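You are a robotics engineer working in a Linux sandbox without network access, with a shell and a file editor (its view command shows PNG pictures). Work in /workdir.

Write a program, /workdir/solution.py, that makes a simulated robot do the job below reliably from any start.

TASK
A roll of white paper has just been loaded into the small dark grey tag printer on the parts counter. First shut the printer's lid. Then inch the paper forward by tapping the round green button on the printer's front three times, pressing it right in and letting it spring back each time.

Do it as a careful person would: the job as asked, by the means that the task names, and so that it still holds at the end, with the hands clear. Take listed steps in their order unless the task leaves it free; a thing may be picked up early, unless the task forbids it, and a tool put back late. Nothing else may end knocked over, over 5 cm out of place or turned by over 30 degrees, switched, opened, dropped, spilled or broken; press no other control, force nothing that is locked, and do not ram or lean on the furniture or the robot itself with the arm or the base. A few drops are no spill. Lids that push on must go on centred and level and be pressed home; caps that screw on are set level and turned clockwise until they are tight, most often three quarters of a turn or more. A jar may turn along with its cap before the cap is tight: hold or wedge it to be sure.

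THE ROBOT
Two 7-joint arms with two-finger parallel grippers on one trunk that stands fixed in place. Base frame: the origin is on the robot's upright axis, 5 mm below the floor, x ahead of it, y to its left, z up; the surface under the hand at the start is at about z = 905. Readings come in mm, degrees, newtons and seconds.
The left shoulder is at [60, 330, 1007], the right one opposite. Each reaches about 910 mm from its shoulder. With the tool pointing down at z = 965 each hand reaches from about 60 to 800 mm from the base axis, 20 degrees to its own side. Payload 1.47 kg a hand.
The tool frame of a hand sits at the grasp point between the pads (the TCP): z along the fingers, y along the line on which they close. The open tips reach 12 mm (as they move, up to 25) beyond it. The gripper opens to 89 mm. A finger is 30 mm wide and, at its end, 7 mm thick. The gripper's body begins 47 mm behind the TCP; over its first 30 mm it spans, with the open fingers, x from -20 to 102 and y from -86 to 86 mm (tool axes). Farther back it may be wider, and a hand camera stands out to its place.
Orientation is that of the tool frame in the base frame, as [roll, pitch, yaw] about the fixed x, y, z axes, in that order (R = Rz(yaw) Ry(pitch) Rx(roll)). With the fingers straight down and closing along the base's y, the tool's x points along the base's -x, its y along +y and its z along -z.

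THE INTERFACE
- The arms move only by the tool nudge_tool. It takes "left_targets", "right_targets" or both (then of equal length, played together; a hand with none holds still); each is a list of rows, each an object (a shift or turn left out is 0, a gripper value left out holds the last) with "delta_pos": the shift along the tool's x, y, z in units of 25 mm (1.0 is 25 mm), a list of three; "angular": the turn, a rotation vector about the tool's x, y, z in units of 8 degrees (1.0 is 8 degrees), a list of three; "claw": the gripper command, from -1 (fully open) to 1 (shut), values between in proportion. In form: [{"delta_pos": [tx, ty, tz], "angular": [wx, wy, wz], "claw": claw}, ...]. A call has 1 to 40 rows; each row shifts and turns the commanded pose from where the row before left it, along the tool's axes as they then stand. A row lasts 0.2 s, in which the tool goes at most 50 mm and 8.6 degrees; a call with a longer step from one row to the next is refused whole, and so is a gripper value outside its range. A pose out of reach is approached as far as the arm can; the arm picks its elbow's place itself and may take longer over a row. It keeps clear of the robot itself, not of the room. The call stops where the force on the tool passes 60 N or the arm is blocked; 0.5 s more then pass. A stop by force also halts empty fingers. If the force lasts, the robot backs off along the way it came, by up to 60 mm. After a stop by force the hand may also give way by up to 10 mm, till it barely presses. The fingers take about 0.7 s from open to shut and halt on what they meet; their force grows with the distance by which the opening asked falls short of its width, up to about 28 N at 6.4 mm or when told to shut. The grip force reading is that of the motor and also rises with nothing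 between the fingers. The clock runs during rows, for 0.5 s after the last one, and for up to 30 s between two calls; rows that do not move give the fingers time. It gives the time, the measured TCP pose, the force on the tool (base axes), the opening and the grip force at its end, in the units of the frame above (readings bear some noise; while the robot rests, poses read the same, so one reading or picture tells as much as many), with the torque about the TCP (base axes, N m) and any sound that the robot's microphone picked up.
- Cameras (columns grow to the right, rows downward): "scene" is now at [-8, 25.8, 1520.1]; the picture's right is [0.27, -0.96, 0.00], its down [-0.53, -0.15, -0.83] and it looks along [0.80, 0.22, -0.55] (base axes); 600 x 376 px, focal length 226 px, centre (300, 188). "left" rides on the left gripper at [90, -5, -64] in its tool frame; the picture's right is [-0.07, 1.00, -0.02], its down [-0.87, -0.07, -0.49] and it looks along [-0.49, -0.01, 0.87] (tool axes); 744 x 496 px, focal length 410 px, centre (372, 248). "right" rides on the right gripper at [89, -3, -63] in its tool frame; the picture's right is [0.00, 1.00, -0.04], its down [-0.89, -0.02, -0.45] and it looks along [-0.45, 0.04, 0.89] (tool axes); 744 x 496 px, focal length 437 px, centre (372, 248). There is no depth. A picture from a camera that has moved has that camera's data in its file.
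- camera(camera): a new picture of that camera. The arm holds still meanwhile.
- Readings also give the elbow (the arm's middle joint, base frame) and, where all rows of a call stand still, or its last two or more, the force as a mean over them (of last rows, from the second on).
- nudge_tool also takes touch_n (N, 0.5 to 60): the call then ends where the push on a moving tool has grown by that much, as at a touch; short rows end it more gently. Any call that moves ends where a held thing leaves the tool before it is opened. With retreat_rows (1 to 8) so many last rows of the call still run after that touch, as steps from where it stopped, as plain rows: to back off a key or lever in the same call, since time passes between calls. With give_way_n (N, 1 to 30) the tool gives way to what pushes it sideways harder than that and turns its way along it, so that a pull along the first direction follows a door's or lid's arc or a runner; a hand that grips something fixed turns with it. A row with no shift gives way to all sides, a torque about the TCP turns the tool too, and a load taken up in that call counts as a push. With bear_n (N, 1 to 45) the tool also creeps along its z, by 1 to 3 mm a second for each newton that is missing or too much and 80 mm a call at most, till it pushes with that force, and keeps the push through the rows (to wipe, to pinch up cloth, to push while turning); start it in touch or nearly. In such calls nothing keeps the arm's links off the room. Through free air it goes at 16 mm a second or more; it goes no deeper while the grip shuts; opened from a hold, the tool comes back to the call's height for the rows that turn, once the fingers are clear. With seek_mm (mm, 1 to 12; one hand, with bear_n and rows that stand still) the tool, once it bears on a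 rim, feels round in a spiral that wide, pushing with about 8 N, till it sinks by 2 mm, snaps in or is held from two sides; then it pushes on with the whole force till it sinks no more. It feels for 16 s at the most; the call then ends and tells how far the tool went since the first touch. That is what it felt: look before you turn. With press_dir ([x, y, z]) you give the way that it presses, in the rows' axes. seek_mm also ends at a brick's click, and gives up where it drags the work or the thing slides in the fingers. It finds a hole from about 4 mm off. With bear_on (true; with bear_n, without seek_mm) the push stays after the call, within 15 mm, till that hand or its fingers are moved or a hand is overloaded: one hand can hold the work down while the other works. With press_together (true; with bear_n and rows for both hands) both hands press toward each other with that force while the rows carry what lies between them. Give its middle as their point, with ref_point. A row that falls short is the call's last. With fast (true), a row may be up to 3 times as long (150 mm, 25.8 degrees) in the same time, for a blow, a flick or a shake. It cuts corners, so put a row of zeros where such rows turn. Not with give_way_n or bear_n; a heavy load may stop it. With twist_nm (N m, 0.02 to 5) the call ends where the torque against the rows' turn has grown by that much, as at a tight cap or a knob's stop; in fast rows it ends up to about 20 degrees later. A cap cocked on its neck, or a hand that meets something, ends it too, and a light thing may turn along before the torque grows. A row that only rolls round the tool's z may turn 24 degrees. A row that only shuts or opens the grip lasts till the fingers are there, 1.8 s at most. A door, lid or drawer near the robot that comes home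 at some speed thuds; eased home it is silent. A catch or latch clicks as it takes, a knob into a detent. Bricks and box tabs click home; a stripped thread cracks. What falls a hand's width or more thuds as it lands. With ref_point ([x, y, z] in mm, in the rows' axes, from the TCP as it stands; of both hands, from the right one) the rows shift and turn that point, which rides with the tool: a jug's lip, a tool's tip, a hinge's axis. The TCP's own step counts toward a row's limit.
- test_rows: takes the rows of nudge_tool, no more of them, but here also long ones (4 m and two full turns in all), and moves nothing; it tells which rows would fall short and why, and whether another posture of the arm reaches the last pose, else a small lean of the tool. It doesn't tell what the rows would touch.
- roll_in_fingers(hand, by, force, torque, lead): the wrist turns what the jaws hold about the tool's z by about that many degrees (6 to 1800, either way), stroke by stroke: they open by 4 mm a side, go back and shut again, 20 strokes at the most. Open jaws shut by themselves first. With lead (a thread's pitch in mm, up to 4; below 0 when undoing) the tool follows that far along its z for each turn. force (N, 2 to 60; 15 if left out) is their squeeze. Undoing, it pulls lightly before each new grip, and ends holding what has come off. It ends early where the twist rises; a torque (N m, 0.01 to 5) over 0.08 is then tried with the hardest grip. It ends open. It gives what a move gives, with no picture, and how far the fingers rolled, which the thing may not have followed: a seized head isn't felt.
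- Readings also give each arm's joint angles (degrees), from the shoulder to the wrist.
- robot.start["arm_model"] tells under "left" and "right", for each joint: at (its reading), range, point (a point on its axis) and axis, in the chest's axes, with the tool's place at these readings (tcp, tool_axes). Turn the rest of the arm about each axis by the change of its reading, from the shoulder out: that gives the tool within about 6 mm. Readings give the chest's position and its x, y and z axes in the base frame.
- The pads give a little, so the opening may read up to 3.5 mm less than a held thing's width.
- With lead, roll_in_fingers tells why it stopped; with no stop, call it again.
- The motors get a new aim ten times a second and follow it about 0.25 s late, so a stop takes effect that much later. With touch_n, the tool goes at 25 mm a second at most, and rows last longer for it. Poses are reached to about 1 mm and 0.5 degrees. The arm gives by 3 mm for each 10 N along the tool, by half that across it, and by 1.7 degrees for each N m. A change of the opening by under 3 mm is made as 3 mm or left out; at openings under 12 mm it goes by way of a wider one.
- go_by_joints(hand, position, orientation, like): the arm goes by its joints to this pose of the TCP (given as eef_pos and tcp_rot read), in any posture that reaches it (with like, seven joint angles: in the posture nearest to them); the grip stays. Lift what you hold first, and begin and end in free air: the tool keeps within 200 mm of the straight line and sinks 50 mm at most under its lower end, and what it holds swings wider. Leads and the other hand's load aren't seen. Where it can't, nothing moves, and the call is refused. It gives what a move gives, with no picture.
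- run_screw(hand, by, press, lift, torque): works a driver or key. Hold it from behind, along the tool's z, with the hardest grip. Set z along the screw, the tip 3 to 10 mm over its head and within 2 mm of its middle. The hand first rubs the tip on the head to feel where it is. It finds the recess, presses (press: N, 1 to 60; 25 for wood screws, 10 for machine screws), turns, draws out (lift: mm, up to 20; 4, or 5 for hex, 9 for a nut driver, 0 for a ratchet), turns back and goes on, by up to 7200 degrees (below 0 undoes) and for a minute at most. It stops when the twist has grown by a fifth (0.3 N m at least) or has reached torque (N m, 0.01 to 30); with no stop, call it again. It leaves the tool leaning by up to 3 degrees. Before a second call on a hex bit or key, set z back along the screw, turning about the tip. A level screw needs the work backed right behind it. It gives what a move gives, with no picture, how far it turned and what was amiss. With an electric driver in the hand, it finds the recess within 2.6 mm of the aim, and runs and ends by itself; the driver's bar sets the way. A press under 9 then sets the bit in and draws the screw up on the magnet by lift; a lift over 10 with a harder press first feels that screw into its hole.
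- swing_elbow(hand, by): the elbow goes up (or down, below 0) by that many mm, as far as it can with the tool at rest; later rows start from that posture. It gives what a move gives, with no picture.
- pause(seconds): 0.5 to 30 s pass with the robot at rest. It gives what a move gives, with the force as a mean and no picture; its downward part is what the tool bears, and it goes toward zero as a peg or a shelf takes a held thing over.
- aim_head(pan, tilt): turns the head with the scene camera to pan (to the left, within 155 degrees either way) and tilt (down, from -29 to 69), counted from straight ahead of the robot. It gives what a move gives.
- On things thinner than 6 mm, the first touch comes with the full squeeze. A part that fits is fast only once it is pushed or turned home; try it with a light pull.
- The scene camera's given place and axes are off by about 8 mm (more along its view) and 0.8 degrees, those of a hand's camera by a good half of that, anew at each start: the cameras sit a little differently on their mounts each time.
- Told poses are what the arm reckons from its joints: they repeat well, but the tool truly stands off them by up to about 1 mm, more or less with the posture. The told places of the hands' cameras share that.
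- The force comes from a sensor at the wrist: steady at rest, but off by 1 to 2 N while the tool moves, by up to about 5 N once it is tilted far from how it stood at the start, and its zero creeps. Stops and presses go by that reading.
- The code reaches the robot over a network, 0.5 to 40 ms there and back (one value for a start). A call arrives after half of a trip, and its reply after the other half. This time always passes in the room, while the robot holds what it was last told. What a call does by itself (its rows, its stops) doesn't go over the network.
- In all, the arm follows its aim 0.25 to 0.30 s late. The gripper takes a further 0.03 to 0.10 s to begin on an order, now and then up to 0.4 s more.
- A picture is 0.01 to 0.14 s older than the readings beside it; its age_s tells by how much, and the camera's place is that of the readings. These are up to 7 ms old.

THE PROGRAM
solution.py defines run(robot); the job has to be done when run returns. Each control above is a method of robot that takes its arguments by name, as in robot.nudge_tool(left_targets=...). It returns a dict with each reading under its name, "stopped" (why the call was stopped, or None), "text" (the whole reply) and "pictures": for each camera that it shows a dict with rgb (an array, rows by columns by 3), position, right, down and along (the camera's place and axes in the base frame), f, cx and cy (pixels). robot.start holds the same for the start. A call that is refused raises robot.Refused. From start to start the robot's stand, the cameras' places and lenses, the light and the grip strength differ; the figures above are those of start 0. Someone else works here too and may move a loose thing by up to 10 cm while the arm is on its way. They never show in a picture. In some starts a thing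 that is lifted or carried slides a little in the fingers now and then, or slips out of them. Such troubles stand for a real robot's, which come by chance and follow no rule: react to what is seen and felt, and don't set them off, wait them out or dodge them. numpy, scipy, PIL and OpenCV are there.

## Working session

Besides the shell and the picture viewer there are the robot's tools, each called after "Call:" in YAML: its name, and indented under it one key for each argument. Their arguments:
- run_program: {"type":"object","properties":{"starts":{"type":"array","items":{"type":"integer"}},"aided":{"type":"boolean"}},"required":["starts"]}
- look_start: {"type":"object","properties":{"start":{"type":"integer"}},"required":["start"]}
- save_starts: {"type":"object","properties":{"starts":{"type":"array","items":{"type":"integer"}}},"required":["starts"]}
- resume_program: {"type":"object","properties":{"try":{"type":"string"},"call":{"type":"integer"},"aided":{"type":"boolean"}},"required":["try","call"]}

Start 0 reads:
time_s: 0.0
left_eef_pos: [288.3, 137.6, 1361.3]
left_tcp_rot: [179.9, 0.0, 179.9]
left_ft_force: [0.0, 0.0, 0.0]
left_moment: [0.0, 0.0, 0.0]
left_finger_gap: 88.9
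left_grip_force: 0.1
left_joint angles: [37.1, 0.5, 3.1, 40.8, -0.1, 138.8, -140.0]
left_elbow: [102.0, 294.9, 1300.0]
right_eef_pos: [298.7, -116.0, 1361.2]
right_tcp_rot: [180.0, 0.1, 179.9]
right_ft_force: [0.0, 0.0, 0.0]
right_moment: [0.0, 0.0, 0.0]
right_finger_gap: 88.9
right_grip_force: 0.0
right_joint angles: [44.5, 10.6, -4.5, 25.4, 1.3, 144.0, -138.7]
right_elbow: [137.9, -259.0, 1285.0]
chest position: [-0.1, 0.1, 1007.1]
chest axes: [[1.0, 0.0002, 0.0], [-0.0002, 1.0, 0.0], [0.0, 0.0, 1.0]]
head pan, tilt: [15.4, 33.6]
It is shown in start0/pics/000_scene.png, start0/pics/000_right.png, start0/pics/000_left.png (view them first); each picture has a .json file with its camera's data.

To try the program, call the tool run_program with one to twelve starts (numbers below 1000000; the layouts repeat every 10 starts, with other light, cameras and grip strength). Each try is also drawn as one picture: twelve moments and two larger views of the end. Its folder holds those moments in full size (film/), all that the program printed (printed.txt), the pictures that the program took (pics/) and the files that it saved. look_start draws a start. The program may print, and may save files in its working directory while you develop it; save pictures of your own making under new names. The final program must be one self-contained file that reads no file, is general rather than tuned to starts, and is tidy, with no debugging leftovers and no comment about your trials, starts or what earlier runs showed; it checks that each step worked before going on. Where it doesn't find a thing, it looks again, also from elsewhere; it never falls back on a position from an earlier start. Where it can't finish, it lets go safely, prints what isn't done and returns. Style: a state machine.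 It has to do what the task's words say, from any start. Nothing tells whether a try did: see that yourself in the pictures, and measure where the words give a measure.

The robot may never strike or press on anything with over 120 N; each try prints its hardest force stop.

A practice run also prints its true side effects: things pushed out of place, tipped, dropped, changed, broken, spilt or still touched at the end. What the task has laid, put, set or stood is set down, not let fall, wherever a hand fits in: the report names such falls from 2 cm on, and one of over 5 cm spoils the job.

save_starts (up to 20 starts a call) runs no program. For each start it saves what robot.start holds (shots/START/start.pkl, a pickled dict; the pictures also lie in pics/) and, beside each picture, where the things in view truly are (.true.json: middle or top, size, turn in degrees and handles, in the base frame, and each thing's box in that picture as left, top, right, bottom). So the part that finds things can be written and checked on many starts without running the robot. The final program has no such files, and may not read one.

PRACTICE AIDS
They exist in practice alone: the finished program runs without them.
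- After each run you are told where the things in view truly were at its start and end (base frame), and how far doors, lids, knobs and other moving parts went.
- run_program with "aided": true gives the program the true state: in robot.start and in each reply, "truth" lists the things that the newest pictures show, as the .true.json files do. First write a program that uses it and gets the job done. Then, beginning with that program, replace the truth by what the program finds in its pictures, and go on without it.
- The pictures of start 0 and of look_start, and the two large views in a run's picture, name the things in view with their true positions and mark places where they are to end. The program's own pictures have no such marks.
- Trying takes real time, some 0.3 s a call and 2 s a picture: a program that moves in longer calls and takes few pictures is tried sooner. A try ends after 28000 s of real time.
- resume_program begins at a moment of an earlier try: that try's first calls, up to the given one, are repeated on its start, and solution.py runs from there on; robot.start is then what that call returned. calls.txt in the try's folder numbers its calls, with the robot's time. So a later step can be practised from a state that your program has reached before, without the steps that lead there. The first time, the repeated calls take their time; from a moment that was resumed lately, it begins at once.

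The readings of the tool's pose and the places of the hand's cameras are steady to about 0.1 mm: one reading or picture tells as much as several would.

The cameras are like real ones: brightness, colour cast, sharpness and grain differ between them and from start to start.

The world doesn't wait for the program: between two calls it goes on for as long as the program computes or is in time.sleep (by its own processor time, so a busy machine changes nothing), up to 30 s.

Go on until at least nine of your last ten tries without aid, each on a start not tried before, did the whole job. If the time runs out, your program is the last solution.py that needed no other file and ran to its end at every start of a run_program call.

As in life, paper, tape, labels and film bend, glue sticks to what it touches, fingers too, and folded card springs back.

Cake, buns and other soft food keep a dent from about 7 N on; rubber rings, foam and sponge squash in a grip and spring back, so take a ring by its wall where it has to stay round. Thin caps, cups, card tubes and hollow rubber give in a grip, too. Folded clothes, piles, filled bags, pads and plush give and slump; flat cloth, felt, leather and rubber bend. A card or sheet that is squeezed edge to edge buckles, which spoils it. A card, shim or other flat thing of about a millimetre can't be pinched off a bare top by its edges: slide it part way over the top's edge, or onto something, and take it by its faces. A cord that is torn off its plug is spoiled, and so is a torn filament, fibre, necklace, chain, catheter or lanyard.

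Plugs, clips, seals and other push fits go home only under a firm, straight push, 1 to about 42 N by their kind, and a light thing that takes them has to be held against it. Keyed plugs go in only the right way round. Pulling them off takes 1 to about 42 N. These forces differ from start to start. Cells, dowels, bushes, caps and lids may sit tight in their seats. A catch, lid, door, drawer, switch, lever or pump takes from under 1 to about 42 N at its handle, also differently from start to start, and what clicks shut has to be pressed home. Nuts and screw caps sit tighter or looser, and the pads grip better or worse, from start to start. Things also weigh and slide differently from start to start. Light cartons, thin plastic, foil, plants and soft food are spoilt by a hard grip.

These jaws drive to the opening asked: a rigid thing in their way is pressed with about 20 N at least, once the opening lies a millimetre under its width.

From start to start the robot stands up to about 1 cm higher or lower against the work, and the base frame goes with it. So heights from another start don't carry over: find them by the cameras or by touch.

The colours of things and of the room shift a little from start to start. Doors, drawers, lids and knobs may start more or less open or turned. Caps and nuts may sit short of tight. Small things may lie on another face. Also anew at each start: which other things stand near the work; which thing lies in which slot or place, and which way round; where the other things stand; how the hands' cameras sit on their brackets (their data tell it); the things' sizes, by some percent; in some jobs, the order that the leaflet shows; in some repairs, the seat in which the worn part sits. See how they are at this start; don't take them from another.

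```bash
cd /workdir && ls -laR . | head -50 && cat start0/pics/*.json
```

```text
.:
total 16
drwxr-xr-x  4 agent agent 4096 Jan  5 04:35 .
drwxr-xr-x 22 root  root  4096 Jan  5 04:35 ..
drwxr-xr-x  2 agent agent 4096 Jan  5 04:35 pics
drwxr-xr-x  3 agent agent 4096 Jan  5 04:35 start0

./pics:
total 8
drwxr-xr-x 2 agent agent 4096 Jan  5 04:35 .
drwxr-xr-x 4 agent agent 4096 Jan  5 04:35 ..

./start0:
total 12
drwxr-xr-x 3 agent agent 4096 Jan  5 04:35 .
drwxr-xr-x 4 agent agent 4096 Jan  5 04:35 ..
drwxr-xr-x 2 agent agent 4096 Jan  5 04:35 pics

./start0/pics:
total 1400
drwxr-xr-x 2 agent agent   4096 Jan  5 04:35 .
drwxr-xr-x 3 agent agent   4096 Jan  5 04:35 ..
-rw-r--r-- 1 agent agent    197 Jan  1  1970 000_left.json
-rw-r--r-- 1 agent agent 508213 Jan  1  1970 000_left.png
-rw-r--r-- 1 agent agent    196 Jan  1  1970 000_right.json
-rw-r--r-- 1 agent agent 554282 Jan  1  1970 000_right.png
-rw-r--r-- 1 agent agent    193 Jan  1  1970 000_scene.json
-rw-r--r-- 1 agent agent 343411 Jan  1  1970 000_scene.png
{"position": [199.0, 132.9, 1426.1], "right": [0.0706, 0.9972, 0.0236], "down": [0.8663, -0.0731, 0.4942], "along": [0.4946, -0.0145, -0.8691], "f": 409.5, "cx": 372.0, "cy": 248.0, "age_s": 0.017}{"position": [208.0, -118.9, 1423.4], "right": [0.0001, 0.999, 0.0436], "down": [0.8914, -0.0198, 0.4528], "along": [0.4532, 0.0388, -0.8906], "f": 436.7, "cx": 372.0, "cy": 248.0, "age_s": 0.023}{"position": [-8.0, 25.8, 1520.1], "right": [0.2651, -0.9642, 0.0], "down": [-0.534, -0.1468, -0.8327], "along": [0.8029, 0.2207, -0.5538], "f": 226.2, "cx": 300.0, "cy": 188.0, "age_s": 0.026}
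```

View /workdir/start0/pics/000_scene.png

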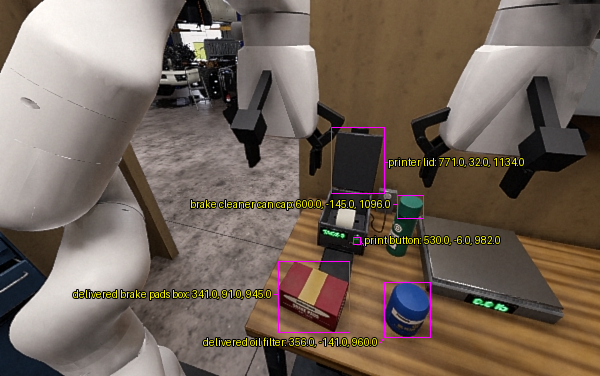

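View /workdir/start0/pics/000_right.png

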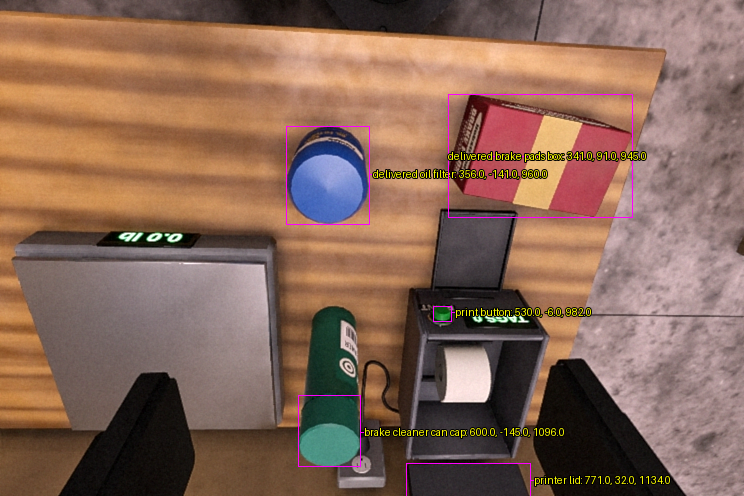

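View /workdir/start0/pics/000_left.png

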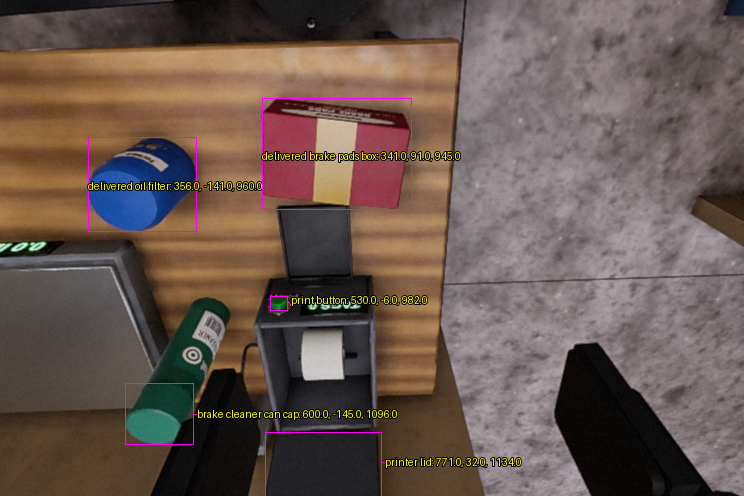

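Call:
save_starts:
  starts: [0,1,2,3,4,5,6,7,8,9,10,11,12,13,14,15,16,17,18,19]

```text
shots/0: start.pkl, pics/000_scene.true.json, pics/000_right.true.json, pics/000_left.true.json
shots/1: start.pkl, pics/000_scene.true.json, pics/000_right.true.json, pics/000_left.true.json
shots/2: start.pkl, pics/000_scene.true.json, pics/000_right.true.json, pics/000_left.true.json
shots/3: start.pkl, pics/000_scene.true.json, pics/000_right.true.json, pics/000_left.true.json
shots/4: start.pkl, pics/000_scene.true.json, pics/000_right.true.json, pics/000_left.true.json
shots/5: start.pkl, pics/000_scene.true.json, pics/000_right.true.json, pics/000_left.true.json
shots/6: start.pkl, pics/000_scene.true.json, pics/000_right.true.json, pics/000_left.true.json
shots/7: start.pkl, pics/000_scene.true.json, pics/000_right.true.json, pics/000_left.true.json
shots/8: start.pkl, pics/000_scene.true.json, pics/000_right.true.json, pics/000_left.true.json
shots/9: start.pkl, pics/000_scene.true.json, pics/000_right.true.json, pics/000_left.true.json
shots/10: start.pkl, pics/000_scene.true.json, pics/000_right.true.json, pics/000_left.true.json
shots/11: start.pkl, pics/000_scene.true.json, pics/000_right.true.json, pics/000_left.true.json
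shots/12: start.pkl, pics/000_scene.true.json, pics/000_right.true.json, pics/000_left.true.json
shots/13: start.pkl, pics/000_scene.true.json, pics/000_right.true.json, pics/000_left.true.json
shots/14: start.pkl, pics/000_scene.true.json, pics/000_right.true.json, pics/000_left.true.json
shots/15: start.pkl, pics/000_scene.true.json, pics/000_right.true.json, pics/000_left.true.json
shots/16: start.pkl, pics/000_scene.true.json, pics/000_right.true.json, pics/000_left.true.json
shots/17: start.pkl, pics/000_scene.true.json, pics/000_right.true.json, pics/000_left.true.json
shots/18: start.pkl, pics/000_scene.true.json, pics/000_right.true.json, pics/000_left.true.json
shots/19: start.pkl, pics/000_scene.true.json, pics/000_right.true.json, pics/000_left.true.json
```

```bash
cd /workdir && ls shots/0 shots/0/pics && cat shots/0/pics/*.true.json; python3 -c "
import pickle
d=pickle.load(open('shots/0/start.pkl','rb'))
for k,v in d.items():
    if k=='pictures':
        for c,p in v.items(): print(c,{a:(b if a!='rgb' else b.shape) for a,b in p.items()})
    else: print(k,':',v)
"; nproc; free -g; python3 -c "import cv2,scipy,numpy;print(cv2.__version__,scipy.__version__,numpy.__version__)"; pip list 2>/dev/null
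```

```text
shots/0:
pics
start.pkl

shots/0/pics:
000_left.json
000_left.png
000_left.true.json
000_right.json
000_right.png
000_right.true.json
000_scene.json
000_scene.png
000_scene.true.json
{"time_s": 0.0, "things": [{"name": "printer lid", "centre": [771.0, 32.0, 1134.0], "handles": [[783.0, 32.0, 1251.0]], "moves": "turns", "axis": [0.05, 1.0, 0.0], "pivot": [761.0, 33.0, 1022.0], "now": 95.0, "shut_open": [0.0, 95.0], "box": [265, 432, 381, 496]}, {"name": "print button", "centre": [530.0, -6.0, 982.0], "handles": [[525.0, -6.0, 982.0]], "moves": "slides", "axis": [1.0, -0.05, 0.0], "now": -0.0, "shut_open": [0.0, 4.0], "box": [270, 296, 287, 310]}, {"name": "brake cleaner can cap", "centre": [600.0, -145.0, 1096.0], "size": [64.0, 64.0, 40.0], "yaw": 173.0, "tilt": 0, "foot_top_z": [1076.0, 1116.0], "box": [125, 383, 193, 444]}, {"name": "delivered oil filter", "centre": [356.0, -141.0, 960.0], "size": [86.0, 84.0, 110.0], "yaw": -90.0, "tilt": 0, "foot_top_z": [905.0, 1015.0], "box": [88, 137, 196, 231]}, {"name": "delivered brake pads box", "centre": [341.0, 91.0, 945.0], "size": [159.0, 96.0, 79.0], "yaw": -101.0, "tilt": 0, "foot_top_z": [905.0, 984.0], "box": [262, 98, 411, 209]}]}{"time_s": 0.0, "things": [{"name": "printer lid", "centre": [771.0, 32.0, 1134.0], "handles": [[783.0, 32.0, 1251.0]], "moves": "turns", "axis": [0.05, 1.0, 0.0], "pivot": [761.0, 33.0, 1022.0], "now": 95.0, "shut_open": [0.0, 95.0], "box": [406, 463, 530, 496]}, {"name": "print button", "centre": [530.0, -6.0, 982.0], "handles": [[525.0, -6.0, 982.0]], "moves": "slides", "axis": [1.0, -0.05, 0.0], "now": -0.0, "shut_open": [0.0, 4.0], "box": [433, 306, 451, 321]}, {"name": "brake cleaner can cap", "centre": [600.0, -145.0, 1096.0], "size": [64.0, 64.0, 40.0], "yaw": 173.0, "tilt":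 0, "foot_top_z": [1076.0, 1116.0], "box": [298, 395, 360, 466]}, {"name": "delivered oil filter", "centre": [356.0, -141.0, 960.0], "size": [86.0, 84.0, 110.0], "yaw": -90.0, "tilt": 0, "foot_top_z": [905.0, 1015.0], "box": [286, 126, 369, 224]}, {"name": "delivered brake pads box", "centre": [341.0, 91.0, 945.0], "size": [159.0, 96.0, 79.0], "yaw": -101.0, "tilt": 0, "foot_top_z": [905.0, 984.0], "box": [448, 94, 632, 217]}]}{"time_s": 0.0, "things": [{"name": "printer lid", "centre": [771.0, 32.0, 1134.0], "handles": [[783.0, 32.0, 1251.0]], "moves": "turns", "axis": [0.05, 1.0, 0.0], "pivot": [761.0, 33.0, 1022.0], "now": 95.0, "shut_open": [0.0, 95.0], "box": [331, 127, 384, 193]}, {"name": "print button", "centre": [530.0, -6.0, 982.0], "handles": [[525.0, -6.0, 982.0]], "moves": "slides", "axis": [1.0, -0.05, 0.0], "now": -0.0, "shut_open": [0.0, 4.0], "box": [353, 237, 360, 244]}, {"name": "brake cleaner can cap", "centre": [600.0, -145.0, 1096.0], "size": [64.0, 64.0, 40.0], "yaw": 173.0, "tilt": 0, "foot_top_z": [1076.0, 1116.0], "box": [397, 195, 423, 218]}, {"name": "delivered oil filter", "centre": [356.0, -141.0, 960.0], "size": [86.0, 84.0, 110.0], "yaw": -90.0, "tilt": 0, "foot_top_z": [905.0, 1015.0], "box": [384, 282, 430, 337]}, {"name": "delivered brake pads box", "centre": [341.0, 91.0, 945.0], "size": [159.0, 96.0, 79.0], "yaw": -101.0, "tilt": 0, "foot_top_z": [905.0, 984.0], "box": [278, 261, 349, 332]}]}stopped : None
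text : time_s: 0.0
left_eef_pos: [288.3, 137.6, 1361.3]
left_tcp_rot: [179.9, 0.0, 179.9]
left_ft_force: [0.0, 0.0, 0.0]
left_moment: [0.0, 0.0, 0.0]
left_finger_gap: 88.9
left_grip_force: 0.1
left_joint angles: [37.1, 0.5, 3.1, 40.8, -0.1, 138.8, -140.0]
left_elbow: [102.0, 294.9, 1300.0]
right_eef_pos: [298.7, -116.0, 1361.2]
right_tcp_rot: [180.0, 0.1, 179.9]
right_ft_force: [0.0, 0.0, 0.0]
right_moment: [0.0, 0.0, 0.0]
right_finger_gap: 88.9
right_grip_force: 0.0
right_joint angles: [44.5, 10.6, -4.5, 25.4, 1.3, 144.0, -138.7]
right_elbow: [137.9, -259.0, 1285.0]
chest position: [-0.1, 0.1, 1007.1]
chest axes: [[1.0, 0.0002, 0.0], [-0.0002, 1.0, 0.0], [0.0, 0.0, 1.0]]
head pan, tilt: [15.4, 33.6]
time_s : 0.0
left_eef_pos : [288.3, 137.6, 1361.3]
left_tcp_rot : [179.9, 0.0, 179.9]
left_ft_force : [0.0, 0.0, 0.0]
left_moment : [0.0, 0.0, 0.0]
left_finger_gap : 88.9
left_grip_force : 0.1
left_joint angles : [37.1, 0.5, 3.1, 40.8, -0.1, 138.8, -140.0]
left_elbow : [102.0, 294.9, 1300.0]
right_eef_pos : [298.7, -116.0, 1361.2]
right_tcp_rot : [180.0, 0.1, 179.9]
right_ft_force : [0.0, 0.0, 0.0]
right_moment : [0.0, 0.0, 0.0]
right_finger_gap : 88.9
right_grip_force : 0.0
right_joint angles : [44.5, 10.6, -4.5, 25.4, 1.3, 144.0, -138.7]
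right_elbow : [137.9, -259.0, 1285.0]
chest position : [-0.1, 0.1, 1007.1]
chest axes : [[1.0, 0.0002, 0.0], [-0.0002, 1.0, 0.0], [0.0, 0.0, 1.0]]
head pan, tilt : [15.4, 33.6]
scene {'position': array([  -8. ,   25.8, 1520.1]), 'right': array([ 0.2651, -0.9642,  0.    ]), 'down': array([-0.534 , -0.1468, -0.8327]), 'along': array([ 0.8029,  0.2207, -0.5538]), 'f': 226.2, 'cx': 300.0, 'cy': 188.0, 'age_s': 0.026, 'rgb': (376, 600, 3)}
right {'position': array([ 208. , -118.9, 1423.4]), 'right': array([1.00e-04, 9.99e-01, 4.36e-02]), 'down': array([ 0.8914, -0.0198,  0.4528]), 'along': array([ 0.4532,  0.0388, -0.8906]), 'f': 436.7, 'cx': 372.0, 'cy': 248.0, 'age_s': 0.023, 'rgb': (496, 744, 3)}
left {'position': array([ 199. ,  132.9, 1426.1]), 'right': array([0.0706, 0.9972, 0.0236]), 'down': array([ 0.8663, -0.0731,  0.4942]), 'along': array([ 0.4946, -0.0145, -0.8691]), 'f': 409.5, 'cx': 372.0, 'cy': 248.0, 'age_s': 0.017, 'rgb': (496, 744, 3)}
arm_model : {'left': {'at': [37.14, 0.5, 3.05, 40.75, -0.1, 138.79, -139.99], 'range': [[-175.0, 175.0], [-116.0, 118.0], [-175.0, 175.0], [-3.0, 181.0], [-175.0, 175.0], [-95.0, 178.0], [-175.0, 175.0]], 'point': [[60.0, 330.0, 0.0], [60.0, 330.0, 0.0], [62.0, 328.5, 293.0], [102.1, 294.6, 292.5], [230.2, 186.6, 601.1], [230.2, 186.6, 601.1], [288.3, 137.7, 504.1]], 'axis': [[0.0, 0.0, -1.0], [0.6037, 0.7972, 0.0], [-0.007, 0.0053, -1.0], [0.6453, 0.7639, -0.0005], [-0.5039, 0.4252, -0.7518], [0.6444, 0.7647, 0.0006], [0.0001, -0.0009, 1.0]], 'slides': [False, False, False, False, False, False, False], 'tcp': [288.3, 137.8, 354.3], 'tool_axes': [[-1.0, 0.0019, 0.0001], [0.0019, 1.0, 0.0009], [-0.0001, 0.0009, -1.0]]}, 'right': {'at': [44.55, 10.65, -4.53, 25.36, 1.34, 143.96, -138.69], 'range': [[-175.0, 175.0], [-116.0, 118.0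], [-175.0, 175.0], [-3.0, 181.0], [-175.0, 175.0], [-95.0, 178.0], [-175.0, 175.0]], 'point': [[60.0, -330.0, 0.0], [60.0, -330.0, 0.0], [98.6, -292.0, 288.0], [138.1, -258.9, 278.3], [241.0, -166.1, 601.0], [241.0, -166.1, 601.0], [298.4, -116.1, 504.0]], 'axis': [[0.0, 0.0, 1.0], [-0.7015, 0.7127, 0.0], [0.1317, 0.1296, 0.9828], [-0.644, 0.7649, -0.0146], [0.4418, 0.3874, 0.8092], [-0.6584, 0.7527, -0.0009], [0.0014, 0.0, -1.0]], 'slides': [False, False, False, False, False, False, False], 'tcp': [298.6, -116.1, 354.2], 'tool_axes': [[-1.0, 0.0022, -0.0014], [0.0022, 1.0, 0.0], [0.0014, 0.0, -1.0]]}}
2
               total        used        free      shared  buff/cache   available
Mem:               3           0           3           0           0           3
Swap:              0           0           0
4.12.0 1.16.1 2.3.5
```

```bash
cd /workdir && mkdir -p mine && python3 -c "
import pickle,numpy as np,cv2
for g in range(4):
    rows=[]
    for s in range(g*5,g*5+5):
        d=pickle.load(open(f'shots/{s}/start.pkl','rb'))
        ims=[]
        for c in ['scene','left','right']:
            im=d['pictures'][c]['rgb']
            if c!='scene': im=im[::-1,::-1]
            im=cv2.resize(im,(600,376)) if c!='scene' else im.copy()
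            cv2.putText(im,f'{s} {c}',(5,20),0,0.7,(255,255,0),2)
            ims.append(im)
        rows.append(np.hstack(ims))
    cv2.imwrite(f'mine/over{g}.png',np.vstack(rows)[...,::-1])
"
```

```text
(no output)
```

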